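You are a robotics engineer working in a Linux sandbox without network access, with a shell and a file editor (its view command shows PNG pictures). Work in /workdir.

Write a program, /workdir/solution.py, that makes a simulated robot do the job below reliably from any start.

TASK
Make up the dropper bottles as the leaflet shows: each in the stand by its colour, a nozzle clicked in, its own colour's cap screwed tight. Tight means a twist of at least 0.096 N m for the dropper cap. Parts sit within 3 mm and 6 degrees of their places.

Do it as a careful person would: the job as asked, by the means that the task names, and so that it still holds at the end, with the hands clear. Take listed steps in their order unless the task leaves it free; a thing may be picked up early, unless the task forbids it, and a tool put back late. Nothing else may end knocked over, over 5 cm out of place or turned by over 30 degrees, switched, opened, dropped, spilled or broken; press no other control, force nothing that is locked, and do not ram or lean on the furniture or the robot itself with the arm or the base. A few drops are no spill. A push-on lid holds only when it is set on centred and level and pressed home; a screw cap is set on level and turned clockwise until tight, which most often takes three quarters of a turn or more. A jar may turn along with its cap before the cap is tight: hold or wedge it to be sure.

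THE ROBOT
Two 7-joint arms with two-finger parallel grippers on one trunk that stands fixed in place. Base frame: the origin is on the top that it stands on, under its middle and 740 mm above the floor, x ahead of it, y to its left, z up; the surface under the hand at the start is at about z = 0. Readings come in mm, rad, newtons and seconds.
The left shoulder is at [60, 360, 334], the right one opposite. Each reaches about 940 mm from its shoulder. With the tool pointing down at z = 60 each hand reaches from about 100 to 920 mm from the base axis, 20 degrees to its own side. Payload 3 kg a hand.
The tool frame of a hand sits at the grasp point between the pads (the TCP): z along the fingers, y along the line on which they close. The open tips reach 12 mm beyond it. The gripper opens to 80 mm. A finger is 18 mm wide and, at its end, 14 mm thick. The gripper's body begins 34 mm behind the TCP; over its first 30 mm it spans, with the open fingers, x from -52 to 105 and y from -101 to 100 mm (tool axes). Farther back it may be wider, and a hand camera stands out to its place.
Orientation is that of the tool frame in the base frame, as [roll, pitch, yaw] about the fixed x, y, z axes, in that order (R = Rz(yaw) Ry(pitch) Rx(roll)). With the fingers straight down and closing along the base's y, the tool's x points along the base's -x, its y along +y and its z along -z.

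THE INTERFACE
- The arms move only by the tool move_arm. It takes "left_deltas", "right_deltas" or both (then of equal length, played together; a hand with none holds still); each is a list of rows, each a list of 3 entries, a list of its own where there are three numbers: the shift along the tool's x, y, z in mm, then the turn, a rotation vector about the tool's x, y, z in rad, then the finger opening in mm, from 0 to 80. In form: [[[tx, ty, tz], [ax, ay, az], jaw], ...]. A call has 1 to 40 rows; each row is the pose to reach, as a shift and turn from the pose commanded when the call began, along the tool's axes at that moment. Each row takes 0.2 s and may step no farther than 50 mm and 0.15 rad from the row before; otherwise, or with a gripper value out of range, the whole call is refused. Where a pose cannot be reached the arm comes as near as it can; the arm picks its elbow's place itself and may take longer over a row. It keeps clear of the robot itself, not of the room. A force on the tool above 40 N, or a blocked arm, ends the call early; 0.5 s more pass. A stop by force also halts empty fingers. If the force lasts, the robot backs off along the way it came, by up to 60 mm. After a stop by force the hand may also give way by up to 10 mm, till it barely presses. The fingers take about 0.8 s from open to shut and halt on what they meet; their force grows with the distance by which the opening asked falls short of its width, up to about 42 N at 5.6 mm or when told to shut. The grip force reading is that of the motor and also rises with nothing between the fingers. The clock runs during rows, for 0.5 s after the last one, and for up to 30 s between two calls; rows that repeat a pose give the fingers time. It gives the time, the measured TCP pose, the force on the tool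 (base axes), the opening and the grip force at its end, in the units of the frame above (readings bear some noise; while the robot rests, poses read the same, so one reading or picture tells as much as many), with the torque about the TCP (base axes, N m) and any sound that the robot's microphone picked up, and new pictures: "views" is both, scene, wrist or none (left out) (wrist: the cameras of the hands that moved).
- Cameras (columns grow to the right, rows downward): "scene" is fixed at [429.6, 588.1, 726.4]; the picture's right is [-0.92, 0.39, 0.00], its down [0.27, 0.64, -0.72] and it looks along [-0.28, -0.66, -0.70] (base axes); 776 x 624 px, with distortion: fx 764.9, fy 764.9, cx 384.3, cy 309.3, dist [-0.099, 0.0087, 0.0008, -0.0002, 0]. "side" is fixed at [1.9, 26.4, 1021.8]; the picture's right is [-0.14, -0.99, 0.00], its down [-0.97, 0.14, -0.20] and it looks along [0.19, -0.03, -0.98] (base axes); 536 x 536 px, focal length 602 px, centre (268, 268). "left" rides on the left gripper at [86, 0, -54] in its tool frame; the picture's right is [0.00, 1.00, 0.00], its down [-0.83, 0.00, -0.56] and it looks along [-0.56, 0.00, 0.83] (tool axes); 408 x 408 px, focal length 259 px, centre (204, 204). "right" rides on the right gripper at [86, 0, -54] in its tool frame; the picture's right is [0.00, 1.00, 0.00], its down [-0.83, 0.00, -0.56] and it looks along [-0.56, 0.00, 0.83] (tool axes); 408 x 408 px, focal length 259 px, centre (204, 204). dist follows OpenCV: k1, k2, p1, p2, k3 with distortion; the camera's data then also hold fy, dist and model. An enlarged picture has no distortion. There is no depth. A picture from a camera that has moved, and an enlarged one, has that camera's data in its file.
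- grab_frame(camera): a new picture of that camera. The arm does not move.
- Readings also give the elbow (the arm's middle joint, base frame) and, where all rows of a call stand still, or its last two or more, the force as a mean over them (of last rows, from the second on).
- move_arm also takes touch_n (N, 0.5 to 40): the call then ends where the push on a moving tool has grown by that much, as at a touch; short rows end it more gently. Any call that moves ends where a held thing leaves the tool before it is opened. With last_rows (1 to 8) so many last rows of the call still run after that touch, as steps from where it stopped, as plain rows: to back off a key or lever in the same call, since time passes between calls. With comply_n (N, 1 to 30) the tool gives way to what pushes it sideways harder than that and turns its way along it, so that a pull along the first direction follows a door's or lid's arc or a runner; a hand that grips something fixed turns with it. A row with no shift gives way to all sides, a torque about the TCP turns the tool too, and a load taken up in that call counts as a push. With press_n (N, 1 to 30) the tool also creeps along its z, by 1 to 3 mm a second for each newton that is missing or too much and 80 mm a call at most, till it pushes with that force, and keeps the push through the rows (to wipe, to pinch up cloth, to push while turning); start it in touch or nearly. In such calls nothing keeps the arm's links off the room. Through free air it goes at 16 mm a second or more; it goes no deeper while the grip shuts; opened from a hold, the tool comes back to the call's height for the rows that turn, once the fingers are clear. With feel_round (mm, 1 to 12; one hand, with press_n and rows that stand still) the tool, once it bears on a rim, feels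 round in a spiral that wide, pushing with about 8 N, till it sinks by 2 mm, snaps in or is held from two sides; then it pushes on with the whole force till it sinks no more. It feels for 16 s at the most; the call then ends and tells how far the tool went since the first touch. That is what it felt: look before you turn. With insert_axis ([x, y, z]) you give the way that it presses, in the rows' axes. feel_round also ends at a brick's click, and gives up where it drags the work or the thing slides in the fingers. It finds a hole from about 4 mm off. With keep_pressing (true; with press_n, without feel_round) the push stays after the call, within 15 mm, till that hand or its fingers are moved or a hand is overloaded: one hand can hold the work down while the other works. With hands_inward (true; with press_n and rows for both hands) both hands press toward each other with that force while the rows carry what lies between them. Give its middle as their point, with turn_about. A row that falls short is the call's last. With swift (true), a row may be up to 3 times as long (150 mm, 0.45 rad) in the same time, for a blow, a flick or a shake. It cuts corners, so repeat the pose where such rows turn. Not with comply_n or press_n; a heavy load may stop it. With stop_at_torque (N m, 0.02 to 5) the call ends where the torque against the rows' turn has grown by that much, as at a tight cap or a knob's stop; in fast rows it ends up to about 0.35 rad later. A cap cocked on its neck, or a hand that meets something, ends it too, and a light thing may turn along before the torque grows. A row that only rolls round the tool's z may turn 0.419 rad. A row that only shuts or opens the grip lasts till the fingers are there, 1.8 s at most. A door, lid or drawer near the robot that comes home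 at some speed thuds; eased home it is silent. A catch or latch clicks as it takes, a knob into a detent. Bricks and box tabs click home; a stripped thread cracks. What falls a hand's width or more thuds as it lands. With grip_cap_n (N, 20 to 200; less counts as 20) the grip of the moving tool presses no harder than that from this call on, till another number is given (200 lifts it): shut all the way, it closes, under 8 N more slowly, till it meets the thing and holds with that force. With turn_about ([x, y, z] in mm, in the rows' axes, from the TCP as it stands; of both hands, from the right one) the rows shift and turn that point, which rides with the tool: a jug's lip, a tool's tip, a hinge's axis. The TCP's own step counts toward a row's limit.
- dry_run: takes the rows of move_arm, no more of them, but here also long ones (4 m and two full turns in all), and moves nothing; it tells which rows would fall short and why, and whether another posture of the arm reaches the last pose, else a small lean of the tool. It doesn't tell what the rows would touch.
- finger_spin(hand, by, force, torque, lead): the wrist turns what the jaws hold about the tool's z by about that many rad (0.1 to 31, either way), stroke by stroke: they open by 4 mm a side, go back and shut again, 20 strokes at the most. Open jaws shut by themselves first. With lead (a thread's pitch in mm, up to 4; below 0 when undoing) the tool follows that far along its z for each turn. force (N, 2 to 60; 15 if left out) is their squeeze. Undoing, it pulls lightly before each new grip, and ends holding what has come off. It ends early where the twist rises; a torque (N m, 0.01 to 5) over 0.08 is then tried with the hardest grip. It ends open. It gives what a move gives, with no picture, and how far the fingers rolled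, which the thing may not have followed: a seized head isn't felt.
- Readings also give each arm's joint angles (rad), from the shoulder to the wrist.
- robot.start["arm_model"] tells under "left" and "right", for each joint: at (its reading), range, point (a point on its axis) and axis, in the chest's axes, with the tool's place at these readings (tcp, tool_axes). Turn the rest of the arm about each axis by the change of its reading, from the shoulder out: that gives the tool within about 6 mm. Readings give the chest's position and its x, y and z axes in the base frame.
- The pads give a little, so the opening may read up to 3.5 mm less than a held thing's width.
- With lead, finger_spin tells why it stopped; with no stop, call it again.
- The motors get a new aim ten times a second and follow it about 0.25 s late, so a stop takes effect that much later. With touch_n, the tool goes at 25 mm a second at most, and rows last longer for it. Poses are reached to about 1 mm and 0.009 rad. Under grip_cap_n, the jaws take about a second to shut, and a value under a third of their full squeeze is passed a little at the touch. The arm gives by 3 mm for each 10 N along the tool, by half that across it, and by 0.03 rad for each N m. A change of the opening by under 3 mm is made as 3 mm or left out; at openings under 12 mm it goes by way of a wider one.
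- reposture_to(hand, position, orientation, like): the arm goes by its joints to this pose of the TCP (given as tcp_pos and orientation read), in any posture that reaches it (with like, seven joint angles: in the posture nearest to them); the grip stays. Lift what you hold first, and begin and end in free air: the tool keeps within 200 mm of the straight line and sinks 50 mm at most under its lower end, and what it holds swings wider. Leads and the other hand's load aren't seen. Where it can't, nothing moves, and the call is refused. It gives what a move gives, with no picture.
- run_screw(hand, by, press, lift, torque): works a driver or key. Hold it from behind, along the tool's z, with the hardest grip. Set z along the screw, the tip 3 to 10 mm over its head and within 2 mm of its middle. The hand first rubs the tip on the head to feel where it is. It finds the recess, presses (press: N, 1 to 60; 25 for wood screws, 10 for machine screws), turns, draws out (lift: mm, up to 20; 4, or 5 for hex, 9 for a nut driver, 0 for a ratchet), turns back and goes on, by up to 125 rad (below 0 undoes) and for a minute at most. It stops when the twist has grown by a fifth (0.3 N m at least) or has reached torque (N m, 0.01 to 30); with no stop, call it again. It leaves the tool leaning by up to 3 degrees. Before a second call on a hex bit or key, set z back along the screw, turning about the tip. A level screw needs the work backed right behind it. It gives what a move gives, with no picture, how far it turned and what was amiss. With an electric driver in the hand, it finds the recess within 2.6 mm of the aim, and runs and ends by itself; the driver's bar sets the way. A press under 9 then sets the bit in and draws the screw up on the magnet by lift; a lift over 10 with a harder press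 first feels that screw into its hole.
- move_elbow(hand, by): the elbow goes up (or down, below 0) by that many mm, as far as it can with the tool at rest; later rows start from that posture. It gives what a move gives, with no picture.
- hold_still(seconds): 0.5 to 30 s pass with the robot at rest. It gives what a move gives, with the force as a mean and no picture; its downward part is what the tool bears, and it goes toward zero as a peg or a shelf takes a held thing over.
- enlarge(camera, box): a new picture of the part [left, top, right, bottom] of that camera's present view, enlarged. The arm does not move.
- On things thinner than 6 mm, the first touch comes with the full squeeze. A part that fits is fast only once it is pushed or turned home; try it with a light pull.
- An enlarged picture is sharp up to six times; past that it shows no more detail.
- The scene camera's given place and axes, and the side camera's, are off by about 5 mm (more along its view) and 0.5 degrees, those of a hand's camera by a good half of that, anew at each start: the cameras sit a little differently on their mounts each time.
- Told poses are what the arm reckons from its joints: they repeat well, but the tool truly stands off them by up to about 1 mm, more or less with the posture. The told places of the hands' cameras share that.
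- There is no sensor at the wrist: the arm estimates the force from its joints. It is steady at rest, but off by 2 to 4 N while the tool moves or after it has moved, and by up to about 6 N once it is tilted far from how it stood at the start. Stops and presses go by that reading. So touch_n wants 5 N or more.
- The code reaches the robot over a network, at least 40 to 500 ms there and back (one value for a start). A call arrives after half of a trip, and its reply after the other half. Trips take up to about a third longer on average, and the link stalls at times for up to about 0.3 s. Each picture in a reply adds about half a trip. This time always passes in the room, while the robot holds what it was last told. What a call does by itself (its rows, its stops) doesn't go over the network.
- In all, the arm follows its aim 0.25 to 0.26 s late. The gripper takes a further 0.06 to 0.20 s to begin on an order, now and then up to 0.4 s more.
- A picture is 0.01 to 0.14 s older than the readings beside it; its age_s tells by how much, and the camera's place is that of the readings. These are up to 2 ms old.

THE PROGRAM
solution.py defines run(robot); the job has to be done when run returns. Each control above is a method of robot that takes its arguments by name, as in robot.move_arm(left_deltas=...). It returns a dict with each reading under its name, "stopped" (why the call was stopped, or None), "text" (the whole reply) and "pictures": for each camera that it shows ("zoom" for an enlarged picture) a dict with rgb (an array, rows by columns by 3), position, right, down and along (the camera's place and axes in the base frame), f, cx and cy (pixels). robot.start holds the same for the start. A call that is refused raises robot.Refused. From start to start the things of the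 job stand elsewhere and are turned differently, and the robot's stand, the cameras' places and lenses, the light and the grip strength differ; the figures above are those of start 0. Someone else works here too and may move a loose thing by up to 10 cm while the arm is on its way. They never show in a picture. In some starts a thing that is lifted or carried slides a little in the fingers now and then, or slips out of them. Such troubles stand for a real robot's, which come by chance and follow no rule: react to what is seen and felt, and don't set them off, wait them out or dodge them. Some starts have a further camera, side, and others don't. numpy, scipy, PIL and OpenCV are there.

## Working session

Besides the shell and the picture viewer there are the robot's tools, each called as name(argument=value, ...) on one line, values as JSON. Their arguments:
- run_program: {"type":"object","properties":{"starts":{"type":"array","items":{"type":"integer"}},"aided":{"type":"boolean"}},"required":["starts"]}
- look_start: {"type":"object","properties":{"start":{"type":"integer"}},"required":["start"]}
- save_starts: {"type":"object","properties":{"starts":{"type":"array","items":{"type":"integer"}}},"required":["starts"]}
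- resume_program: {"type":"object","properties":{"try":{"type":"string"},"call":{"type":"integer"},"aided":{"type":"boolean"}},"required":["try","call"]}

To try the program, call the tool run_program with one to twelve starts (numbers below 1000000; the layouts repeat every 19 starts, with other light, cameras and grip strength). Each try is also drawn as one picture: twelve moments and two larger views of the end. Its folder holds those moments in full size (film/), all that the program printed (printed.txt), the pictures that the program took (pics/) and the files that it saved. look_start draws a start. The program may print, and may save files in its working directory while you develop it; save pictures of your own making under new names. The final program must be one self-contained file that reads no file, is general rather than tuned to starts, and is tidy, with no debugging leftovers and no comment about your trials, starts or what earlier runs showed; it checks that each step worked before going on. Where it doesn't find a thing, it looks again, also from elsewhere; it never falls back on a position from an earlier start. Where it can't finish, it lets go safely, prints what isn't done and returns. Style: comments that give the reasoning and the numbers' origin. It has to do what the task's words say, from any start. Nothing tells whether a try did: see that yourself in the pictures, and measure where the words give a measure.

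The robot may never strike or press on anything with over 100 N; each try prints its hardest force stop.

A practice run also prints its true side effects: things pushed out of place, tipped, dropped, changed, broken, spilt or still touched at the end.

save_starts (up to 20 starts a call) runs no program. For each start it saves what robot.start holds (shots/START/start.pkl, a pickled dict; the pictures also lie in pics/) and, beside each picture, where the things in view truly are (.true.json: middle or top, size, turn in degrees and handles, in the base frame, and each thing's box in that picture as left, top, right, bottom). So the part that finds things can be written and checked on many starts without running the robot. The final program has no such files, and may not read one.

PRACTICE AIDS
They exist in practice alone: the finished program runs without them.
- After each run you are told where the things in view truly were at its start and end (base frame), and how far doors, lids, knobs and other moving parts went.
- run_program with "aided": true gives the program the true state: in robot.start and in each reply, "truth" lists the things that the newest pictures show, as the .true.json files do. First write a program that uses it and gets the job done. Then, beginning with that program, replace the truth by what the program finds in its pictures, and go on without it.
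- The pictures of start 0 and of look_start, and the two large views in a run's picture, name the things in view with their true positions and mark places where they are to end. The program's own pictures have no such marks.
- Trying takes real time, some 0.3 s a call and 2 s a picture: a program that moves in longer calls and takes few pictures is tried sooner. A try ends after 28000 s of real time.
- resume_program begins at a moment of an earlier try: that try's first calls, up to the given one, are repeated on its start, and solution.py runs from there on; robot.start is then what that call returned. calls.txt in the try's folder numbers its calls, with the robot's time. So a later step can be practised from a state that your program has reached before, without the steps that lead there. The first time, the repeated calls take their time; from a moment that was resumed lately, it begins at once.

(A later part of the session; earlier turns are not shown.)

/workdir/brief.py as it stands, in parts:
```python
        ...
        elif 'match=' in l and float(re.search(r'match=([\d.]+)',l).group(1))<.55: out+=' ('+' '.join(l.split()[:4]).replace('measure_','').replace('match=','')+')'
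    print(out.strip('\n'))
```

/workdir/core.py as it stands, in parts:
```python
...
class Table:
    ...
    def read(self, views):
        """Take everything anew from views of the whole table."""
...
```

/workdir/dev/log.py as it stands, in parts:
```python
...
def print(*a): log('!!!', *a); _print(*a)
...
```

run_program(starts=[12,13,14,15,16,17])

```text
start 12: the program ran to its end; ended at 1275 s after 969 calls; force stops 0; side effects: none; picture: runs/037_start12/film.png
truly, at the start (base frame, mm): bottle stand middle [257.0, 141.0, 13.0], turned -175.0 degrees; paint bottle middle [359.0, 272.0, 39.0], turned 120.0 degrees; paint bottle middle [411.0, 148.0, 39.0], turned -79.0 degrees; paint bottle middle [267.0, 267.0, 39.0], turned -159.0 degrees; dropper nozzle middle [106.0, 35.0, 6.0], turned -163.0 degrees; dropper cap middle [415.0, -178.0, 13.0], turned 22.0 degrees; dropper nozzle middle [302.0, 30.0, 26.0], turned -88.0 degrees; dropper cap middle [201.0, -87.0, 13.0], turned -15.0 degrees; dropper nozzle middle [469.0, -21.0, 6.0], turned -3.0 degrees; dropper cap middle [320.0, -99.0, 13.0], turned -96.0 degrees; dropper leaflet middle [610.0, 79.0, 133.0], turned -90.0 degrees; box lid middle [595.0, 560.0, 147.0], turned -90.0 degrees; storage box middle [595.0, 560.0, 76.0], turned -90.0 degrees; nozzle holder middle [302.0, 30.0, 8.0], turned -88.0 degrees
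truly, at the end (base frame, mm): bottle stand middle [258.0, 144.0, 13.0], turned -175.0 degrees; paint bottle middle [323.0, 138.0, 43.0], turned 95.0 degrees; paint bottle middle [259.0, 133.0, 43.0], turned -85.0 degrees; paint bottle middle [195.0, 128.0, 43.0], turned 5.0 degrees; dropper nozzle middle [323.0, 138.0, 92.0], turned -133.0 degrees; dropper cap middle [323.0, 138.0, 90.0], turned 65.0 degrees; dropper nozzle middle [195.0, 128.0, 92.0], turned -70.0 degrees; dropper cap middle [259.0, 133.0, 90.0], turned 64.0 degrees; dropper nozzle middle [259.0, 133.0, 92.0], turned -176.0 degrees; dropper cap middle [195.0, 128.0, 90.0], turned 79.0 degrees
All three bottles are made up.

start 13: the program ran to its end; ended at 1449 s after 1134 calls; force stops 2, the hardest at 40 N; side effects: none; picture: runs/037_start13/film.png
truly, at the start (base frame, mm): bottle stand middle [347.0, 10.0, 13.0], turned 175.0 degrees; paint bottle middle [306.0, 234.0, 39.0], turned 9.0 degrees; paint bottle middle [415.0, 122.0, 39.0], turned 102.0 degrees; paint bottle middle [105.0, 166.0, 39.0], turned -155.0 degrees; dropper nozzle middle [220.0, -94.0, 6.0], turned -177.0 degrees; dropper cap middle [378.0, -291.0, 13.0], turned 127.0 degrees; dropper nozzle middle [329.0, -106.0, 6.0], turned 152.0 degrees; dropper cap middle [130.0, -102.0, 13.0], turned 87.0 degrees; dropper nozzle middle [429.0, -138.0, 6.0], turned 37.0 degrees; dropper cap middle [304.0, -230.0, 22.0], turned -92.0 degrees; box lid middle [595.0, 460.0, 147.0], turned -90.0 degrees; paint pot middle [630.0, -470.0, 44.0], turned -93.0 degrees; dropper leaflet middle [590.0, -45.0, 133.0], turned -84.0 degrees; storage box middle [595.0, 460.0, 76.0], turned -90.0 degrees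; paint pot middle [580.0, -560.0, 44.0], turned -66.0 degrees; nozzle holder middle [330.0, -175.0, 8.0], turned -90.0 degrees
truly, at the end (base frame, mm): bottle stand middle [349.0, 11.0, 13.0], turned 175.0 degrees; paint bottle middle [411.0, -5.0, 43.0], turned -97.0 degrees; paint bottle middle [348.0, 0.0, 43.0], turned 85.0 degrees; paint bottle middle [284.0, 7.0, 43.0], turned -95.0 degrees; dropper nozzle middle [285.0, 7.0, 92.0], turned -53.0 degrees; dropper cap middle [411.0, -5.0, 90.0], turned 39.0 degrees; dropper nozzle middle [411.0, -5.0, 92.0], turned 159.0 degrees; dropper cap middle [348.0, 0.0, 90.0], turned 47.0 degrees; dropper nozzle middle [349.0, 0.0, 92.0], turned -140.0 degrees; dropper cap middle [284.0, 7.0, 90.0], turned 127.0 degrees; box lid middle [595.0, 460.0, 147.0], turned -90.0 degrees
the blue bottle is not home; looking again
All three bottles are made up.

start 14: the program ran to its end; ended at 1418 s after 1298 calls; force stops 0; side effects: none; picture: runs/037_start14/film.png
truly, at the start (base frame, mm): bottle stand middle [261.0, -43.0, 13.0], turned -38.0 degrees; paint bottle middle [84.0, 151.0, 39.0], turned 86.0 degrees; paint bottle middle [488.0, 154.0, 39.0], turned -69.0 degrees; paint bottle middle [207.0, 181.0, 39.0], turned 83.0 degrees; dropper nozzle middle [153.0, -246.0, 6.0], turned -154.0 degrees; dropper cap middle [346.0, -383.0, 13.0], turned -106.0 degrees; dropper nozzle middle [405.0, -276.0, 6.0], turned -156.0 degrees; dropper cap middle [246.0, -323.0, 13.0], turned 138.0 degrees; dropper nozzle middle [368.0, -183.0, 6.0], turned 44.0 degrees; dropper cap middle [412.0, -222.0, 13.0], turned 138.0 degrees; dropper leaflet middle [563.0, -108.0, 133.0], turned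 -87.0 degrees; nozzle holder middle [292.0, -216.0, 8.0], turned -93.0 degrees; paint pot middle [630.0, -520.0, 44.0], turned -93.0 degrees; paint pot middle [580.0, -610.0, 44.0], turned -66.0 degrees; box lid middle [595.0, 410.0, 147.0], turned -90.0 degrees
truly, at the end (base frame, mm): bottle stand middle [262.0, -43.0, 13.0], turned -38.0 degrees; paint bottle middle [218.0, 4.0, 43.0], turned 52.0 degrees; paint bottle middle [269.0, -35.0, 43.0], turned -128.0 degrees; paint bottle middle [319.0, -75.0, 43.0], turned 52.0 degrees; dropper nozzle middle [319.0, -75.0, 92.0], turned 144.0 degrees; dropper cap middle [377.0, -362.0, 13.0], turned -151.0 degrees; dropper nozzle middle [253.0, -8.0, 32.0], turned 151.0 degrees; dropper cap middle [257.0, -361.0, 13.0], turned -132.0 degrees; dropper nozzle middle [269.0, -35.0, 92.0], turned 112.0 degrees; dropper cap middle [378.0, 38.0, 13.0], turned -132.0 degrees; box lid middle [595.0, 410.0, 147.0], turned -90.0 degrees
the yellow bottle cannot be taken as planned; planning anew
the red nozzle is not home; looking again
no loose nozzle is to be seen; looking again
no loose nozzle is to be seen; looking again
no loose nozzle is to be seen; looking again
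no loose nozzle is to be seen; looking again
no loose nozzle is to be seen; looking again
Not done: red nozzle, red cap, yellow cap, blue cap

start 15: the program ran to its end; ended at 4393 s after 3701 calls; force stops 0; side effects: none; picture: runs/037_start15/film.png
truly, at the start (base frame, mm): bottle stand middle [262.0, 211.0, 13.0], turned -170.0 degrees; paint bottle middle [177.0, 427.0, 39.0], turned -105.0 degrees; paint bottle middle [386.0, 336.0, 39.0], turned -57.0 degrees; paint bottle middle [280.0, 377.0, 39.0], turned 100.0 degrees; dropper nozzle middle [96.0, 128.0, 6.0], turned -148.0 degrees; dropper cap middle [427.0, -88.0, 13.0], turned 0.0 degrees; dropper nozzle middle [384.0, 88.0, 6.0], turned -17.0 degrees; dropper cap middle [109.0, -21.0, 13.0], turned -93.0 degrees; dropper nozzle middle [459.0, 30.0, 6.0], turned 42.0 degrees; dropper cap middle [179.0, -107.0, 13.0], turned 11.0 degrees; dropper leaflet middle [601.0, 198.0, 133.0], turned -93.0 degrees; box lid middle [595.0, 660.0, 147.0], turned -90.0 degrees; nozzle holder middle [330.0, 25.0, 8.0], turned -90.0 degrees; storage box middle [595.0, 660.0, 76.0], turned -90.0 degrees; paint pot middle [630.0, -270.0, 44.0], turned -93.0 degrees
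truly, at the end (base frame, mm): bottle stand middle [262.0, 211.0, 13.0], turned -170.0 degrees; paint bottle middle [177.0, 427.0, 39.0], turned -105.0 degrees; paint bottle middle [263.0, 201.0, 43.0], turned -170.0 degrees; paint bottle middle [200.0, 190.0, 43.0], turned -80.0 degrees; dropper nozzle middle [379.0, -245.0, 6.0], turned -82.0 degrees; dropper cap middle [427.0, -88.0, 13.0], turned 0.0 degrees; dropper nozzle middle [420.0, 120.0, 6.0], turned 42.0 degrees; dropper cap middle [109.0, -21.0, 13.0], turned -93.0 degrees; dropper nozzle middle [301.0, -157.0, 6.0], turned 104.0 degrees; dropper cap middle [179.0, -107.0, 13.0], turned 11.0 degrees
the right arm was stopped: stopped (right hand): the held thing left the tool; the commanded pose is now the measured one; looking again
the nozzle slipped out of the right hand; looking again
the right arm was stopped: stopped in row 3 (right hand): the held thing left the tool; the commanded pose is now the measured one; looking again
the red bottle is no longer where it was; looking again
the red bottle is no longer where it was; looking again
the red bottle cannot be taken as planned; planning anew
the work does not get on; looking again
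the work does not get on; looking again
the work does not get on; looking again
the work does not get on; looking again
Not done: red bottle, red nozzle, red cap, yellow nozzle, yellow cap, blue nozzle, blue cap

start 16: the program ran to its end; ended at 2557 s after 1866 calls; force stops 0; side effects: none; picture: runs/037_start16/film.png
truly, at the start (base frame, mm): bottle stand middle [231.0, 80.0, 13.0], turned -84.0 degrees; paint bottle middle [159.0, 450.0, 39.0], turned 105.0 degrees; paint bottle middle [326.0, 251.0, 39.0], turned 10.0 degrees; paint bottle middle [233.0, 331.0, 39.0], turned 31.0 degrees; dropper nozzle middle [126.0, 5.0, 6.0], turned 64.0 degrees; dropper cap middle [397.0, -151.0, 13.0], turned 138.0 degrees; dropper nozzle middle [304.0, -110.0, 6.0], turned -54.0 degrees; dropper cap middle [150.0, -153.0, 13.0], turned 140.0 degrees; dropper nozzle middle [321.0, -42.0, 6.0], turned 121.0 degrees; dropper cap middle [291.0, -194.0, 13.0], turned -111.0 degrees; box lid middle [545.0, 560.0, 147.0], turned -90.0 degrees; dropper leaflet middle [545.0, 122.0, 133.0], turned -86.0 degrees; paint pot middle [580.0, -370.0, 44.0], turned -93.0 degrees; storage box middle [545.0, 560.0, 76.0], turned -90.0 degrees; nozzle holder middle [280.0, -75.0, 8.0], turned -90.0 degrees
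truly, at the end (base frame, mm): bottle stand middle [231.0, 80.0, 13.0], turned -84.0 degrees; paint bottle middle [159.0, 450.0, 39.0], turned 105.0 degrees; paint bottle middle [240.0, 81.0, 43.0], turned 6.0 degrees; paint bottle middle [166.0, 309.0, 17.0], turned 77.0 degrees; dropper nozzle middle [126.0, 5.0, 6.0], turned 64.0 degrees; dropper cap middle [422.0, -199.0, 13.0], turned 48.0 degrees; dropper nozzle middle [301.0, -356.0, 6.0], turned -41.0 degrees; dropper cap middle [416.0, -323.0, 13.0], turned -130.0 degrees; dropper nozzle middle [320.0, -38.0, 6.0], turned 117.0 degrees; dropper cap middle [260.0, -240.0, 13.0], turned 28.0 degrees; box lid middle [545.0, 560.0, 147.0], turned -90.0 degrees
the right arm was stopped: stopped in row 6 (right hand): the held thing left the tool; the commanded pose is now the measured one; looking again
the blue bottle slipped out of the right hand; looking again
the right arm was stopped: stopped (right hand): the held thing left the tool; the commanded pose is now the measured one; looking again
the blue bottle slipped out of the right hand; looking again
the work does not get on; looking again
the work does not get on; looking again
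Not done: red bottle, red nozzle, red cap, yellow nozzle, yellow cap, blue bottle, blue nozzle, blue cap

start 17: the program ran to its end; ended at 1252 s after 988 calls; force stops 0; side effects: none; picture: runs/037_start17/film.png
truly, at the start (base frame, mm): bottle stand middle [246.0, 81.0, 13.0], turned -164.0 degrees; paint bottle middle [268.0, 286.0, 39.0], turned -162.0 degrees; paint bottle middle [405.0, 178.0, 39.0], turned -88.0 degrees; paint bottle middle [274.0, 226.0, 39.0], turned -61.0 degrees; dropper nozzle middle [168.0, -54.0, 6.0], turned 120.0 degrees; dropper cap middle [431.0, -228.0, 13.0], turned -121.0 degrees; dropper nozzle middle [309.0, -82.0, 6.0], turned -178.0 degrees; dropper cap middle [121.0, -225.0, 13.0], turned 120.0 degrees; dropper nozzle middle [392.0, -42.0, 6.0], turned 128.0 degrees; dropper cap middle [258.0, -282.0, 13.0], turned 94.0 degrees; box lid middle [595.0, 460.0, 147.0], turned -90.0 degrees; dropper leaflet middle [584.0, -38.0, 133.0], turned -86.0 degrees; storage box middle [595.0, 460.0, 76.0], turned -90.0 degrees; nozzle holder middle [330.0, -175.0, 8.0], turned -90.0 degrees; paint pot middle [630.0, -470.0, 44.0], turned -93.0 degrees
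truly, at the end (base frame, mm): bottle stand middle [247.0, 82.0, 13.0], turned -165.0 degrees; paint bottle middle [311.0, 90.0, 43.0], turned 105.0 degrees; paint bottle middle [250.0, 72.0, 43.0], turned -76.0 degrees; paint bottle middle [188.0, 55.0, 43.0], turned 15.0 degrees; dropper nozzle middle [311.0, 90.0, 92.0], turned -152.0 degrees; dropper cap middle [311.0, 90.0, 90.0], turned -134.0 degrees; dropper nozzle middle [188.0, 55.0, 92.0], turned -164.0 degrees; dropper cap middle [250.0, 72.0, 90.0], turned 73.0 degrees; dropper nozzle middle [250.0, 72.0, 92.0], turned -154.0 degrees; dropper cap middle [188.0, 55.0, 90.0], turned 74.0 degrees; box lid middle [595.0, 460.0, 147.0], turned -90.0 degrees
All three bottles are made up.
```

```bash
cd /workdir; python brief.py q 037 | grep -v refuses
```

```text
== 037_start12
  SURVEY missing []
42 nozzle r move c2.2 PUT_DOWN
98 nozzle r move c6.3 PUT_DOWN (resting nozzle #8 0.17)
144 blue bottle r fit c0.3
205 red bottle r fit c0.3
255 yellow bottle r fit c0.4
318 nozzle l give c1.9
434 nozzle l give c3.7
548 nozzle r fit c3.9
615 red cap l give c0.3 w25.1 w25.6 z97.3m.88 w25.4 T4.98 z94.9m.83 w25.4 T4.50 z92.5m.93 w25.4 T4.58 z90.2m.95 w25.5 T0.66! z89.8m.93
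822 yellow cap l give c0.4 w25.1 w25.5 z97.0m.91 w25.1 T4.98 z95.1m.89 w25.5 T4.59 z92.3m.91 w25.0 T4.58 z89.9m.86 w25.6 T0.84! z89.9m.74
1042 blue cap l give c4.9 w25.4 w25.5 z97.2m.92 w25.4 T5.00 z95.2m.77 w25.4 T4.69 z92.7m.80 w25.4 T4.59 z90.6m.85 w25.4 T0.75! z89.6m.76
  !!! All three bottles are made up.
END 1184.0531289577484
== 037_start13
  SURVEY missing []
46 nozzle l move c2.8 PUT_DOWN (resting nozzle #5 0.11)
107 nozzle l move c0.3 PUT_DOWN
146 red bottle r fit c0.3
211 blue bottle r fit c0.3
  !!! the blue bottle is not home; looking again
  SURVEY missing [('bottle', 'blue')] RESUME
357 yellow bottle r fit c0.8
433 nozzle r give c0.5
543 nozzle l give c1.9
676 nozzle r give c2.3
793 blue cap l fit c0.3 w24.9 z98.9m.61 w25.1 T5.08 z97.7m.57 w24.9 T4.98 z98.0m.97 w25.5 T4.98 z95.7m.97 w24.9 T4.90 z93.1m.91 w25.5 T4.88 z90.7m.94 w25.1 T0.55! z90.7m.97
1018 red cap l give c0.3 w25.1 w25.6 z97.9m.83 w24.9 T4.99 z95.3m.85 w25.5 T4.79 z92.8m.96 w25.4 T4.69 z90.6m.90 w25.2 T0.50! z90.4m.78
1240 yellow cap l give c1.9 w25.1 w25.4 z97.5m.74 w24.9 T4.99 z95.1m.83 w25.5 T4.78 z92.6m.77 w24.9 T4.88 z90.5m.94 w25.5 T0.92! z90.2m.88
  !!! All three bottles are made up.
END 1267.579443693161
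== 037_start14
  SURVEY missing []
54 red cap l move c0.4 w25.2 PUT_DOWN
113 nozzle l move c2.8 PUT_DOWN (resting nozzle #9 0.10)
159 nozzle l move c3.6 PUT_DOWN (resting nozzle #13 0.15)
210 yellow cap l move c1.7 w25.2 PUT_DOWN
272 blue cap l move c3.1 w25.5 PUT_DOWN
321 blue bottle r fit c0.3
392 red bottle r fit c1.1
464 yellow bottle l fit c3.8
  !!! the yellow bottle cannot be taken as planned; planning anew
491 yellow bottle l fit c6.1
576 nozzle r give c0.2
689 nozzle r give c0.3
810 nozzle l give c2.5 (look_at_seat nozzle #77 0.26)
  !!! the red nozzle is not home; looking again
  SURVEY missing [('nozzle', None)] RESUME (look_at_seat nozzle #78 0.24) missing [('nozzle', None)]
  !!! no loose nozzle is to be seen; looking again
  SURVEY missing [('nozzle', None)] missing [('nozzle', None)]
  !!! no loose nozzle is to be seen; looking again
  SURVEY missing [('nozzle', None)] missing [('nozzle', None)]
  !!! no loose nozzle is to be seen; looking again
  SURVEY missing [('nozzle', None)] missing [('nozzle', None)]
  !!! no loose nozzle is to be seen; looking again
  SURVEY missing [('nozzle', None)] missing [('nozzle', None)]
  !!! no loose nozzle is to be seen; looking again
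  !!! Not done: red nozzle, red cap, yellow cap, blue cap
END 1089.573004245758
== 037_start15
  SURVEY missing []
46 nozzle r move c3.7 PUT_DOWN {thud}
  !!! the right arm was stopped: stopped (right hand): the held thing left the tool; the commanded pose is now the measured one; loo PUT_DOWN
  !!! the nozzle slipped out of the right hand; looking again
  SURVEY missing []
127 nozzle r move c1.8 PUT_DOWN (resting nozzle #7 0.26)
182 nozzle l move c1.8 PUT_DOWN
226 blue bottle r fit c0.3
357 yellow bottle r fit c0.3
  !!! the right arm was stopped: stopped in row 3 (right hand): the held thing left the tool; the commanded pose is now the measured PUT_DOWN
  SURVEY missing []
427 yellow bottle r fit c0.4
491 red bottle r fit c5.5
  !!! the red bottle is no longer where it was; looking again
  SURVEY missing []
538 red bottle r fit c8.5
  !!! the red bottle is no longer where it was; looking again
  SURVEY missing []
589 red bottle r fit c6.3
  !!! the red bottle cannot be taken as planned; planning anew
609 nozzle l give c0.2 PUT_DOWN
652 nozzle l give c0.2 PUT_DOWN
686 nozzle l give c0.2 PUT_DOWN
722 nozzle l give c0.2 PUT_DOWN
763 nozzle l give c0.2 PUT_DOWN
805 nozzle l give c0.2 PUT_DOWN
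847 nozzle l give c0.2 PUT_DOWN
885 nozzle l give c0.2 PUT_DOWN
918 nozzle l give c0.2 PUT_DOWN
955 nozzle l give c0.2 PUT_DOWN
991 nozzle l give c0.2 PUT_DOWN
1033 nozzle l give c0.2 PUT_DOWN
1069 nozzle l give c0.2 PUT_DOWN
1106 nozzle l give c0.2 PUT_DOWN
1153 nozzle l give c0.2 PUT_DOWN
1193 nozzle l give c0.2 PUT_DOWN
1231 nozzle l give c0.2 PUT_DOWN
1273 nozzle l give c0.2 PUT_DOWN
1313 nozzle l give c0.2 PUT_DOWN
1355 nozzle l give c0.2 PUT_DOWN
1391 nozzle l give c0.2 PUT_DOWN
1425 nozzle l give c0.2 PUT_DOWN
1461 nozzle l give c0.2 PUT_DOWN
  !!! the work does not get on; looking again
  SURVEY missing []
1530 nozzle l give c0.2 PUT_DOWN
1578 nozzle l give c0.2 PUT_DOWN
1613 nozzle l give c0.2 PUT_DOWN
1651 nozzle l give c0.2 PUT_DOWN
1687 nozzle l give c0.2 PUT_DOWN
1727 nozzle l give c0.2 PUT_DOWN
1765 nozzle l give c0.2 PUT_DOWN
1809 nozzle l give c0.2 PUT_DOWN
1844 nozzle l give c0.2 PUT_DOWN
1880 nozzle l give c0.2 PUT_DOWN
1917 nozzle l give c0.2 PUT_DOWN
1953 nozzle l give c0.2 PUT_DOWN
1994 nozzle l give c0.2 PUT_DOWN
2036 nozzle l give c0.2 PUT_DOWN
2082 nozzle l give c0.2 PUT_DOWN
2116 nozzle l give c0.2 PUT_DOWN
2161 nozzle l give c0.2 PUT_DOWN
2202 nozzle l give c0.2 PUT_DOWN
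2238 nozzle l give c0.2 PUT_DOWN
2275 nozzle l give c0.2 PUT_DOWN
2310 nozzle l give c0.2 PUT_DOWN
2357 nozzle l give c0.2 PUT_DOWN
2397 nozzle l give c0.2 PUT_DOWN
2445 nozzle l give c0.2 PUT_DOWN
  !!! the work does not get on; looking again
  SURVEY missing []
2509 nozzle l give c0.2 PUT_DOWN
2559 nozzle l give c0.2 PUT_DOWN
2601 nozzle l give c0.2 PUT_DOWN
2635 nozzle l give c0.2 PUT_DOWN
2670 nozzle l give c0.2 PUT_DOWN
2705 nozzle l give c0.2 PUT_DOWN
2739 nozzle l give c0.2 PUT_DOWN
2784 nozzle l give c0.2 PUT_DOWN
2822 nozzle l give c0.2 PUT_DOWN
2860 nozzle l give c0.2 PUT_DOWN
2894 nozzle l give c0.2 PUT_DOWN
2937 nozzle l give c0.2 PUT_DOWN
2971 nozzle l give c0.2 PUT_DOWN
3005 nozzle l give c0.2 PUT_DOWN
3041 nozzle l give c0.2 PUT_DOWN
3077 nozzle l give c0.2 PUT_DOWN
3116 nozzle l give c0.2 PUT_DOWN
3160 nozzle l give c0.2 PUT_DOWN
3199 nozzle l give c0.2 PUT_DOWN
3239 nozzle l give c0.2 PUT_DOWN
3276 nozzle l give c0.2 PUT_DOWN
3314 nozzle l give c0.2 PUT_DOWN
3352 nozzle l give c0.2 PUT_DOWN
3392 nozzle l give c0.2 PUT_DOWN
  !!! the work does not get on; looking again
  SURVEY missing []
3460 nozzle l give c0.2 PUT_DOWN
3507 nozzle l give c0.2 PUT_DOWN
3554 nozzle l give c0.2 PUT_DOWN
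3592 nozzle l give c0.2 PUT_DOWN
3634 nozzle l give c0.2 PUT_DOWN
3668 nozzle l give c0.2 PUT_DOWN
3708 nozzle l give c0.2 PUT_DOWN
3743 nozzle l give c0.2 PUT_DOWN
3787 nozzle l give c0.2 PUT_DOWN
3823 nozzle l give c0.2 PUT_DOWN
3861 nozzle l give c0.2 PUT_DOWN
3898 nozzle l give c0.2 PUT_DOWN
3933 nozzle l give c0.2 PUT_DOWN
3971 nozzle l give c0.2 PUT_DOWN
4007 nozzle l give c0.2 PUT_DOWN
4040 nozzle l give c0.2 PUT_DOWN
4076 nozzle l give c0.2 PUT_DOWN
4111 nozzle l give c0.2 PUT_DOWN
4145 nozzle l give c0.2 PUT_DOWN
4187 nozzle l give c0.2 PUT_DOWN
4227 nozzle l give c0.2 PUT_DOWN
4262 nozzle l give c0.2 PUT_DOWN
4306 nozzle l give c0.2 PUT_DOWN
4348 nozzle l give c0.2 PUT_DOWN
  !!! the work does not get on; looking again
  !!! Not done: red bottle, red nozzle, red cap, yellow nozzle, yellow cap, blue nozzle, blue cap
END 2738.813920021057
== 037_start16
  SURVEY missing []
61 nozzle l move c3.4 PUT_DOWN
120 yellow bottle r fit c0.3
187 blue bottle r fit c1.5
  !!! the right arm was stopped: stopped in row 6 (right hand): the held thing left the tool; the commanded pose is now the measured PUT_DOWN
  !!! the blue bottle slipped out of the right hand; looking again
  SURVEY missing [] RESUME
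274 blue bottle r give c0.3 (resting bottle #16 0.54) (resting bottle #17 0.54) {thud}
  !!! the right arm was stopped: stopped (right hand): the held thing left the tool; the commanded pose is now the measured one; loo PUT_DOWN
  !!! the blue bottle slipped out of the right hand; looking again
  SURVEY missing []
386 yellow cap l move c0.3 w25.2 PUT_DOWN
458 red cap l give c1.9 w25.2 PUT_DOWN
500 blue cap l move c0.3 w25.2 PUT_DOWN
549 blue cap l move c0.3 w24.8 PUT_DOWN
600 blue cap l move c0.3 w24.8 PUT_DOWN (resting cap #37 0.39)
644 blue cap l move c0.3 w24.8 PUT_DOWN
687 blue cap l move c0.3 w24.8 PUT_DOWN
726 blue cap l move c0.3 w24.8 PUT_DOWN
768 blue cap l move c0.3 w24.8 PUT_DOWN
818 blue cap l move c0.3 w24.8 PUT_DOWN
863 blue cap l move c0.3 w24.8 PUT_DOWN
902 blue cap l move c0.3 w24.8 PUT_DOWN (resting cap #65 0.38)
953 blue cap l move c0.3 w24.8 PUT_DOWN
993 blue cap l move c0.3 w24.8 PUT_DOWN
1036 blue cap l move c0.3 w24.8 PUT_DOWN
1079 blue cap l move c0.3 w24.8 PUT_DOWN
1134 blue cap l move c0.3 w24.8 PUT_DOWN
1175 blue cap l move c0.3 w24.8 PUT_DOWN
1213 blue cap l move c0.3 w24.8 PUT_DOWN
1252 blue cap l move c0.3 w24.8 PUT_DOWN
1306 blue cap l move c0.3 w24.8 PUT_DOWN
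1344 blue cap l move c0.3 w24.8 PUT_DOWN
1383 blue cap l move c0.3 w24.8 PUT_DOWN
1428 blue cap l move c0.3 w24.8 PUT_DOWN
  !!! the work does not get on; looking again
  SURVEY missing []
1517 blue cap l move c0.3 w24.8 PUT_DOWN
1565 blue cap l move c0.3 w24.8 PUT_DOWN
1618 blue cap l move c0.3 w24.8 PUT_DOWN
1656 blue cap l move c0.3 w24.8 PUT_DOWN
1702 blue cap l move c0.3 w24.8 PUT_DOWN
1742 blue cap l move c0.3 w24.8 PUT_DOWN
1784 blue cap l move c0.3 w24.8 PUT_DOWN
1824 blue cap l move c0.3 w24.8 PUT_DOWN
1874 blue cap l move c0.3 w24.8 PUT_DOWN
1925 blue cap l move c0.3 w24.8 PUT_DOWN
1974 blue cap l move c0.3 w24.8 PUT_DOWN
2023 blue cap l move c0.3 w24.8 PUT_DOWN
2063 blue cap l move c0.3 w24.8 PUT_DOWN
2104 blue cap l move c0.3 w24.8 PUT_DOWN
2145 blue cap l move c0.3 w24.8 PUT_DOWN
2184 blue cap l move c0.3 w24.8 PUT_DOWN
2226 blue cap l move c0.3 w24.8 PUT_DOWN
2267 blue cap l move c0.3 w24.8 PUT_DOWN
2307 blue cap l move c0.3 w24.8 PUT_DOWN
2349 blue cap l move c0.3 w24.8 PUT_DOWN
2390 blue cap l move c0.3 w24.8 PUT_DOWN
2428 blue cap l move c0.3 w24.8 PUT_DOWN
2468 blue cap l move c0.3 w24.8 PUT_DOWN
2507 blue cap l move c0.3 w24.8 PUT_DOWN
  !!! the work does not get on; looking again
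  !!! Not done: red bottle, red nozzle, red cap, yellow nozzle, yellow cap, blue bottle, blue nozzle, blue cap
END 1570.6590032577515
== 037_start17
  SURVEY missing []
42 nozzle l move c0.4 PUT_DOWN
91 yellow cap l move c5.8 w42.9 PUT_DOWN
130 red bottle r fit c0.3
206 blue bottle r fit c0.3
265 yellow bottle r fit c0.2
328 nozzle l give c0.3
447 nozzle l give c0.3
569 nozzle l give c0.4
680 blue cap l give c0.3 w25.0 w25.7 z98.2m.95 w25.4 T4.98 z95.8m.82 w25.4 T4.89 z93.6m.85 w25.4 T4.90 z91.2m.94 w25.4 T1.00! z90.7m.95
870 yellow cap l give c0.3 w24.6 w25.0 z98.2m.88 w25.4 T4.99 z95.6m.93 w25.0 T4.79 z93.5m.96 w25.4 T4.78 z91.1m.87 w25.0 T0.87! z90.7m.91
1059 red cap r give c3.8 w25.0 w25.4 z97.5m.89 w25.0 T5.09 z95.1m.99 w25.4 T5.00 z92.8m.96 w25.0 T5.00 z90.5m.93 w25.4 T0.96! z89.9m.98
  !!! All three bottles are made up.
END 1152.3111741542816
```

```bash
cd /workdir && python - <<'EOF'
s=open('brief.py').read()
s=s.replace("    print(out.strip('\\n'))","""    prev=None; n=0
    for l in out.strip('\\n').split('\\n'):
        key=l.split(' ',1)[-1][:24]
        n=n+1 if key==prev else 0; prev=key
        if n<2: print(l)
        elif n==2: print('...')""")
open('brief.py','w').write(s)
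EOF
awk '/^TAKE t=211/,/^TAKE t=357/' runs/037_start13/log.txt | cut -c1-230 | grep -v "grip_cap_n': 200" | sed -n 8,60p
```

```text
   measure_resting bottle #18 match=0.76 fits=1 d=[ 0.03 -0.04  0.04] w=[ 0.  0. -0.] at=[105.04 165.93  -0.48]
      229.0 r move_arm 1 {'touch_n': 10.0} p=[104.4, 165.9, 60.0] F=[0.4, -0.3, 0.8] Mz=-0.04 w=45.9  
      231.0 r move_arm 1  p=[105.6, 165.8, 58.7] F=[0.9, 0.0, 0.3] Mz=0.01 w=45.9  
      233.0 r move_arm 1  p=[105.0, 166.0, 59.8] F=[0.7, -0.1, 0.5] Mz=0.03 w=45.9  
      235.2 r move_arm 1 {'touch_n': 10.0} p=[104.9, 165.7, 48.5] F=[0.9, 0.0, 0.5] Mz=0.08 w=45.9  
      237.2 r move_arm 1  p=[104.9, 165.9, 50.0] F=[0.7, 0.1, 0.2] Mz=0.07 w=45.9  
      240.0 r move_arm 1 {'grip_cap_n': 20.0} p=[104.8, 166.0, 49.8] F=[1.2, 0.3, 0.3] Mz=-0.04 w=33.0  
   close right blue bottle w=32.9 
      242.6 r move_arm 3  p=[105.3, 165.7, 89.1] F=[0.2, 0.1, -0.2] Mz=0.08 w=32.9  
PUT_IN t=244 real=176 right blue
      248.4 r move_arm 20  p=[222.8, 84.2, 112.6] F=[0.8, 0.7, -1.3] Mz=0.12 w=32.8  
      251.9 r move_arm 14  p=[283.5, 6.7, 124.4] F=[0.5, 0.2, -0.1] Mz=-0.05 w=32.8  
   measure_held bottle #19 match=0.73 fits=8 d=[-0.88  0.1   6.36] w=[ 0.    0.01 -0.01] at=[283.08   6.53  67.74]
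   measure_seat stand #20 match=0.81 fits=1 d=[-1.06  0.04  0.  ] w=[ 0.    0.   -0.01] at=[346.89   9.83   0.  ]
      256.0 r move_arm 2 {'touch_n': 10.0} p=[283.5, 6.6, 87.2] F=[0.4, -1.5, -0.4] Mz=0.02 w=32.8  
LOWER t=257 real=187 right
      258.8 r move_arm 8 {'touch_n': 8} p=[283.5, 7.0, 76.7] F=[-0.2, -1.2, 0.0] Mz=0.07 w=32.8  ["stopped in row 5 (right hand): the force on the tool changed by as much as was asked; the commanded pose now lies on the row's line
   -> 17.349378123467268
      261.4 r move_arm 4  p=[282.9, 6.9, 130.2] F=[0.7, -1.0, -0.7] Mz=0.03 w=32.8  
   measure_held bottle #21 match=0.79 fits=1 d=[-0.05 -0.03 -0.21] w=[-0.   -0.01  0.  ] at=[281.51   6.78  73.66]
   measure_seat stand #22 match=0.82 fits=1 d=[ 0.01 -0.27  0.  ] w=[ 0.  0. -0.] at=[346.9    9.56   0.  ]
      265.8 r move_arm 3 {'touch_n': 10.0} p=[283.0, 6.9, 87.0] F=[1.3, -0.4, -0.4] Mz=0.0 w=32.8  
LOWER t=267 real=194 right
      268.5 r move_arm 8 {'touch_n': 8} p=[283.4, 6.7, 76.5] F=[1.1, -0.9, -0.5] Mz=0.13 w=32.8  ["stopped in row 5 (right hand): the force on the tool changed by as much as was asked; the commanded pose now lies on the row's line
   -> 16.151691756306434
      271.1 r move_arm 4  p=[283.2, 6.6, 130.6] F=[0.7, -1.5, -2.3] Mz=0.13 w=32.8  
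   measure_held bottle #23 match=0.83 fits=1 d=[-0.48 -0.    0.42] w=[-0.  0.  0.] at=[281.84   6.43  73.74]
   measure_seat stand #24 match=0.82 fits=1 d=[-0.04  0.22  0.  ] w=[0. 0. 0.] at=[346.85   9.78   0.  ]
      275.4 r move_arm 3 {'touch_n': 10.0} p=[283.8, 7.1, 86.9] F=[0.3, 0.2, -0.5] Mz=0.07 w=32.8  
      278.2 r move_arm 10 {'press_n': 8, 'feel_round': 3} p=[283.3, 7.2, 76.7] F=[0.8, -0.7, 0.2] Mz=0.11 w=32.8  ['stops so far: 1, the hardest at 40 N', 'stopped in row 5 (right hand): the force on the tool passed its limit at 4
LOWER t=278 real=205 right
      279.2 r move_arm 5 {'touch_n': 8} p=[283.2, 7.0, 76.2] F=[0.3, -0.3, 0.0] Mz=0.05 w=32.8  ['stops so far: 1, the hardest at 40 N', "stopped in row 2 (right hand): the force on the tool changed by as much as was asked; the co
      280.4 r hold_still  {'seconds': 0.5} p=[283.2, 7.0, 76.2] F=[0.2, -0.3, -0.6] Mz=0.03 w=32.8  ['stops so far: 1, the hardest at 40 N']
   -> 15.738411303481314
      281.8 r move_arm 4  p=[284.0, 7.0, 131.5] F=[0.0, 0.5, -1.3] Mz=0.04 w=32.8  ['stops so far: 1, the hardest at 40 N']
      283.0 r hold_still  {'seconds': 0.5} p=[284.0, 7.0, 131.1] F=[0.0, 0.5, -1.3] Mz=0.04 w=32.8  ['stops so far: 1, the hardest at 40 N']
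   measure_held bottle #25 match=0.76 fits=1 d=[ 0.37  0.01 -0.4 ] w=[-0.   -0.01 -0.  ] at=[282.59   7.19  74.94]
   measure_seat stand #26 match=0.84 fits=1 d=[0.28 0.23 0.  ] w=[0. 0. 0.] at=[347.14  10.     0.  ]
      286.1 r move_arm 3 {'touch_n': 10.0} p=[284.3, 6.5, 86.9] F=[0.0, -1.0, -0.4] Mz=0.04 w=32.8  ['stops so far: 1, the hardest at 40 N']
      287.3 r hold_still  {'seconds': 0.5} p=[284.2, 6.5, 87.1] F=[-0.2, -0.9, -0.6] Mz=0.07 w=32.8  ['stops so far: 1, the hardest at 40 N']
      288.1 r move_arm 1  p=[283.0, 6.9, 86.6] F=[0.2, -0.8, -1.1] Mz=-0.01 w=32.8  ['stops so far: 1, the hardest at 40 N']
      289.3 r hold_still  {'seconds': 0.5} p=[283.1, 6.9, 86.6] F=[0.1, -0.8, -0.9] Mz=-0.01 w=32.8  ['stops so far: 1, the hardest at 40 N']
      290.1 r move_arm 1  p=[284.2, 6.5, 87.5] F=[0.0, -0.8, -1.2] Mz=0.02 w=32.8  ['stops so far: 1, the hardest at 40 N']
      291.3 r hold_still  {'seconds': 0.5} p=[284.1, 6.5, 87.4] F=[0.0, -0.8, -1.2] Mz=0.03 w=32.8  ['stops so far: 1, the hardest at 40 N']
      292.1 r move_arm 1  p=[283.5, 7.4, 87.2] F=[0.3, -0.6, -1.0] Mz=-0.02 w=32.8  ['stops so far: 1, the hardest at 40 N']
      293.3 r hold_still  {'seconds': 0.5} p=[283.5, 7.3, 87.2] F=[0.2, -0.5, -1.1] Mz=-0.01 w=32.8  ['stops so far: 1, the hardest at 40 N']
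      296.2 r move_arm 10 {'press_n': 8, 'feel_round': 3} p=[283.5, 7.5, 58.7] F=[0.9, 0.1, -0.2] Mz=0.03 w=32.8  ['stops so far: 2, the hardest at 40 N', 'stopped in row 10 (right hand): the force on the tool passed its limit at 
LOWER t=296 real=221 right
      297.1 r move_arm 1 {'touch_n': 8} p=[283.7, 7.3, 58.5] F=[0.7, 1.5, 3.4] Mz=0.06 w=32.8  ['stops so far: 2, the hardest at 40 N']
      298.2 r hold_still  {'seconds': 0.5} p=[283.7, 7.2, 58.5] F=[0.7, 1.9, 3.0] Mz=0.08 w=32.8  ['stops so far: 2, the hardest at 40 N']
      299.1 r move_arm 1  p=[283.6, 6.7, 58.6] F=[1.0, 0.0, 0.9] Mz=0.05 w=32.8  ['stops so far: 2, the hardest at 40 N']
   -> -1.4746437710448532
      301.3 r hold_still  {'seconds': 0.5} p=[283.5, 6.8, 58.6] F=[1.1, 0.0, 0.4] Mz=0.07 w=42.8  ['stops so far: 2, the hardest at 40 N']
```

```bash
cd /workdir && awk '/^TAKE t=810/,/^SURVEY/' runs/037_start14/log.txt | cut -c1-200 | sed -n 12,80p
```

```text
      831.4 l move_arm 1 {'touch_n': 10.0} p=[418.9, -282.4, 26.1] F=[1.5, 0.9, 0.1] Mz=0.06 w=24.0  
      833.6 l move_arm 1  p=[418.8, -282.4, 26.6] F=[1.8, 0.5, 0.4] Mz=-0.04 w=24.0  
      835.7 l move_arm 1  p=[418.7, -282.4, 26.5] F=[1.9, 0.6, 0.5] Mz=-0.01 w=24.0  
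      837.8 l move_arm 1  p=[418.7, -282.4, 25.2] F=[0.8, 0.5, 1.2] Mz=-0.06 w=24.0  
      840.1 l move_arm 1 {'touch_n': 10.0} p=[421.4, -282.0, 15.9] F=[1.7, 0.8, 1.5] Mz=0.03 w=24.0  
      842.2 l move_arm 1  p=[420.9, -282.9, 15.9] F=[1.6, 1.1, 1.7] Mz=0.0 w=24.0  
      845.2 l move_arm 1 {'grip_cap_n': 20.0} p=[421.2, -282.8, 16.1] F=[1.6, 1.0, 1.7] Mz=-0.01 w=10.2  
   close left nozzle w=10.2 
      847.8 l move_arm 3  p=[421.2, -283.3, 55.4] F=[1.1, 0.1, -0.4] Mz=0.02 w=10.2  
HAND_OVER t=849 real=600 left red
      850.6 l reposture_to   p=[420.7, -283.9, 180.0] F=[0.5, 1.8, -1.8] Mz=-0.03 w=10.2  
      854.2 l reposture_to   p=[390.8, 9.9, 180.2] F=[0.4, 1.0, -1.2] Mz=0.16 w=10.2  
      855.6 l reposture_to   p=[390.9, 9.7, 106.0] F=[0.6, 1.3, -0.3] Mz=0.05 w=10.2  
      857.0 r move_arm 1 {'grip_cap_n': 200} p=[340.5, -399.7, 499.4] F=[0.2, 0.7, 0.1] Mz=0.17 w=24.3  
      861.2 r reposture_to   p=[389.4, -74.2, 183.9] F=[-1.3, 0.6, 1.1] Mz=-0.05 w=24.3 DQ=0.07 
      862.2 r move_arm 1 {'touch_n': 10.0} p=[391.5, -74.2, 184.7] F=[-1.6, 0.4, 0.6] Mz=-0.04 w=24.3  
   measure_held nozzle #68 match=0.81 fits=1 d=[ 1.17 -0.81  0.87] w=[-0.    0.03 -0.01] at=[389.84   0.42 109.23]
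      866.4 r move_arm 3 {'touch_n': 10.0} p=[390.4, -42.3, 150.5] F=[-0.6, -0.2, 0.1] Mz=0.06 w=24.3  
   measure_held nozzle #69 match=0.83 fits=1 d=[-0.17 -0.24 -0.17] w=[-0.   -0.01  0.01] at=[389.69   0.36 109.4 ]
      869.9 r move_arm 2 {'touch_n': 10.0} p=[389.7, -21.6, 130.4] F=[-1.1, -0.7, 0.1] Mz=-0.03 w=24.3  
   measure_held nozzle #70 match=0.83 fits=1 d=[0.69 0.42 0.09] w=[-0.  0. -0.] at=[390.11   0.81 108.87]
      872.4 r move_arm 1 {'touch_n': 10.0} p=[390.3, -17.0, 126.1] F=[0.0, 1.2, 1.2] Mz=-0.01 w=24.3  
      874.8 r move_arm 1 {'touch_n': 10.0} p=[390.2, -10.4, 118.9] F=[-0.2, 0.3, -0.2] Mz=-0.01 w=24.3  
      877.0 r move_arm 1  p=[390.4, -9.4, 119.0] F=[0.1, 0.8, 0.5] Mz=-0.13 w=24.3  
      879.7 r move_arm 1 {'grip_cap_n': 20.0} p=[390.5, -9.6, 118.9] F=[0.0, 0.6, 0.7] Mz=-0.21 w=11.1  
   close right nozzle w=11.1 
      882.2 l move_arm 1 {'grip_cap_n': 200} p=[390.7, 9.9, 106.2] F=[0.3, 1.3, -0.2] Mz=0.09 w=20.4  
      885.1 r move_arm 4  p=[390.0, -53.2, 160.8] F=[-1.3, 0.4, 1.1] Mz=-0.01 w=11.1  
      886.8 l move_arm 5  p=[390.5, 52.4, 148.5] F=[1.2, 0.6, -0.7] Mz=-0.05 w=20.4  
      890.9 l reposture_to   p=[340.3, 400.1, 500.5] F=[0.1, -0.9, 0.4] Mz=0.16 w=20.4  
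PUT_IN t=891 real=636 right red
      892.1 r reposture_to   p=[389.8, -53.2, 180.0] F=[-1.0, -0.1, -0.9] Mz=-0.22 w=11.1 DQ=0.06 
      895.1 r reposture_to   p=[215.5, 2.0, 180.0] F=[0.6, -1.1, 1.8] Mz=-0.21 w=11.1  
      896.3 r reposture_to   p=[216.2, 1.6, 131.9] F=[0.0, -0.2, 1.4] Mz=-0.09 w=10.8  
   measure_held nozzle #71 match=0.71 fits=3 d=[-2.43  0.33  1.37] w=[-0.   -0.25 -0.  ] at=[213.9    6.   116.14]
   look_at_seat neck #72 match=0.89 fits=1 d=[1.69 1.05 0.  ] w=[ 0.  0. -0.] at=[217.4    3.04   3.9 ]
      899.8 r move_arm 2 {'touch_n': 10.0} p=[217.8, 2.9, 110.8] F=[0.9, 0.4, 1.4] Mz=0.16 w=10.8  
PRESS t=901 real=645 right
      901.9 r move_arm 1  p=[217.5, 3.0, 108.6] F=[1.2, 0.7, 2.0] Mz=0.0 w=10.8  
      904.1 r move_arm 1  p=[217.7, 3.0, 107.3] F=[0.6, 0.7, 2.2] Mz=0.13 w=10.8  
      906.3 r move_arm 1  p=[217.6, 3.1, 105.6] F=[0.1, 0.7, 3.5] Mz=0.1 w=10.8  
      908.4 r move_arm 1  p=[217.7, 3.3, 105.6] F=[0.0, -0.4, 8.4] Mz=0.09 w=10.8  
      910.6 r move_arm 1  p=[217.6, 3.5, 105.4] F=[-0.7, -0.1, 13.5] Mz=0.1 w=10.8  
      912.8 r move_arm 1  p=[217.6, 4.8, 104.3] F=[-0.6, 1.5, 14.4] Mz=0.14 w=11.1  
      914.9 r move_arm 1  p=[217.6, 5.6, 103.3] F=[-1.0, 0.8, 15.8] Mz=0.15 w=11.1  
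      917.1 r move_arm 1  p=[217.5, 5.9, 103.0] F=[-1.5, 0.7, 21.1] Mz=0.22 w=11.1  
      919.3 r move_arm 1  p=[217.3, 6.4, 102.8] F=[-1.9, 0.0, 24.5] Mz=0.21 w=11.1  
      921.4 r move_arm 1  p=[217.2, 6.9, 102.6] F=[-2.6, -0.8, 30.6] Mz=0.01 w=11.1  
      923.6 r move_arm 1  p=[217.4, 7.3, 102.5] F=[-4.9, -1.5, 35.9] Mz=0.01 w=11.1  
      925.7 r move_arm 1  p=[217.9, 5.2, 102.9] F=[0.6, 2.5, 10.2] Mz=-0.04 w=11.1  
   -> False
      927.0 r move_arm 3  p=[217.5, 0.7, 130.2] F=[1.7, -1.1, 1.4] Mz=-0.17 w=11.1  
   measure_held nozzle #73 match=0.74 fits=1 d=[-1.82  0.05 -0.87] w=[ 0. -0.  0.] at=[216.03   2.94 113.8 ]
   look_at_seat neck #74 match=0.65 fits=1 d=[1.41 2.29 0.  ] w=[ 0.  0. -0.] at=[217.12   4.28   3.9 ]
      931.0 r move_arm 1 {'touch_n': 10.0} p=[218.6, 1.7, 111.1] F=[-0.4, -1.0, 1.4] Mz=0.03 w=10.5  
PRESS t=932 real=682 right
      933.1 r move_arm 1  p=[218.4, 1.7, 108.9] F=[-0.5, -0.9, 1.0] Mz=0.15 w=10.5  
      935.2 r move_arm 1  p=[218.4, 1.8, 107.0] F=[0.2, -0.2, 1.6] Mz=0.22 w=10.5  
      937.5 r move_arm 1  p=[218.5, 2.0, 106.9] F=[-0.4, -1.9, 7.0] Mz=0.22 w=10.5  
      939.6 r move_arm 1  p=[218.3, 2.9, 106.5] F=[-1.7, -1.2, 10.5] Mz=0.17 w=10.5  
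      941.8 r move_arm 1  p=[218.4, 3.7, 106.0] F=[-1.7, -1.0, 12.1] Mz=0.28 w=10.5  
      944.0 r move_arm 1  p=[218.5, 4.0, 105.5] F=[-1.8, -0.9, 15.0] Mz=0.22 w=10.8  
      946.1 r move_arm 1  p=[218.3, 4.8, 105.2] F=[-3.5, -2.2, 21.1] Mz=0.29 w=10.5  
      948.3 r move_arm 1  p=[218.7, 4.8, 105.0] F=[-3.9, -2.1, 27.0] Mz=0.32 w=10.5  
      950.4 r move_arm 1  p=[218.4, 5.1, 104.8] F=[-6.4, -4.8, 32.1] Mz=-0.07 w=10.8  
      952.7 r move_arm 1  p=[218.4, 5.5, 104.6] F=[-3.7, -4.8, 35.7] Mz=-0.06 w=10.8  
      954.8 r move_arm 1  p=[219.0, 3.4, 104.8] F=[-0.8, -0.1, 8.8] Mz=0.18 w=10.8  
   -> False
      956.0 r move_arm 2  p=[218.8, 0.3, 130.1] F=[0.6, -1.2, 0.3] Mz=-0.37 w=10.8  
```

```bash
cd /workdir && awk '/^TAKE t=810/,/^SURVEY/' runs/037_start14/log.txt | cut -c1-170 | sed -n 81,140p; cd runs/037_start14 && python ../../mont.py /workdir/v/m.jpg 4 380 fit070*.jpg fit071*.jpg fit072*.jpg fit073*.jpg fit074*.jpg fit075*.jpg fit076*.jpg fit077*.jpg; cd ../037_start13;  python ../../mont.py /workdir/v/m2.jpg 4 380 fit018*.jpg fit019*.jpg fit021*.jpg fit025*.jpg; cat ../../mont.py
```

```text
   measure_held nozzle #75 match=0.69 fits=28 d=[-3.26 -0.4   2.71] w=[ 0. -0.  0.] at=[216.77   5.16 110.35]
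   look_at_seat neck #76 match=0.73 fits=1 d=[2.21 2.05 0.  ] w=[ 0.  0. -0.] at=[217.92   4.04   3.9 ]
      959.6 r move_arm 1 {'touch_n': 10.0} p=[219.1, -0.4, 114.7] F=[0.0, -2.0, 1.3] Mz=0.24 w=10.8  
      961.8 r move_arm 1  p=[219.3, -0.4, 114.8] F=[0.2, -2.1, 1.1] Mz=0.23 w=10.8  
      963.9 r move_arm 1  p=[220.6, -0.6, 114.9] F=[0.3, -2.1, 2.2] Mz=0.03 w=10.8  
      966.0 r move_arm 1  p=[220.5, -0.6, 114.9] F=[0.1, -2.0, 2.3] Mz=0.03 w=10.8  
      968.2 r move_arm 1  p=[219.4, -0.2, 113.5] F=[0.9, -0.4, 2.0] Mz=0.01 w=10.8  
      986.6 r move_arm 10 {'press_n': 8, 'feel_round': 3} p=[222.6, -6.7, 96.1] F=[0.8, 1.1, 7.8] Mz=-0.14 w=10.8  ['the right tool went since the first touch: [0.8, -1.6
PRESS t=987 real=744 right
      987.5 r move_arm 1  p=[223.0, -6.7, 95.9] F=[2.1, 1.9, 11.6] Mz=-0.1 w=10.8  
      989.7 r move_arm 1  p=[222.8, -5.8, 95.4] F=[0.2, 0.8, 17.9] Mz=-0.04 w=10.8  
      991.8 r move_arm 1  p=[222.6, -5.3, 95.2] F=[-0.9, -1.8, 23.8] Mz=-0.04 w=10.8  
      993.9 r move_arm 1  p=[222.8, -5.2, 95.1] F=[-0.8, -2.8, 30.0] Mz=-0.05 w=10.8  
      996.1 r move_arm 1  p=[223.0, -6.2, 95.9] F=[1.5, 2.8, 12.0] Mz=-0.17 w=10.8  
   -> True
      997.6 r move_arm 1 {'grip_cap_n': 200} p=[223.0, -6.5, 96.0] F=[0.7, 0.2, 2.3] Mz=0.19 w=20.7  
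      1000.2 r move_arm 3  p=[218.9, -2.4, 132.8] F=[1.2, -0.2, 1.1] Mz=-0.19 w=20.7  
   look_at_seat nozzle #77 match=0.26 fits=2 d=[ 0.83  0.21 -3.15] w=[ 0.  0. -0.] at=[218.74   4.26  78.65]
!!! the red nozzle is not home; looking again
CLEAR t=1001 real=760 ()
      1004.8 r reposture_to   p=[339.8, -400.0, 500.3] F=[0.5, -0.2, 1.2] Mz=-0.04 w=20.7  
SURVEY t=1005 real=762 ()
import sys,cv2,numpy as np,os
out,cols,size=sys.argv[1],int(sys.argv[2]),int(sys.argv[3]); ims=[]
for f in sys.argv[4:]:
    im=cv2.imread(f); h,w=im.shape[:2]
    parts=[im[:,k:k+h] for k in range(0,w,h)] if w%h==0 else [im]
    for p in parts:
        p=cv2.resize(p,(size,size*p.shape[0]//p.shape[1]),interpolation=cv2.INTER_AREA); c=np.zeros((size,size,3),np.uint8); c[:p.shape[0]]=p[:size]
        cv2.putText(c,os.path.basename(f)[:-4].replace('fit',''),(3,13),0,.45,(0,255,255),1); ims.append(c)
while len(ims)%cols: ims.append(ims[0]*0)
cv2.imwrite(out,np.vstack([np.hstack(ims[i:i+cols]) for i in range(0,len(ims),cols)]))
```

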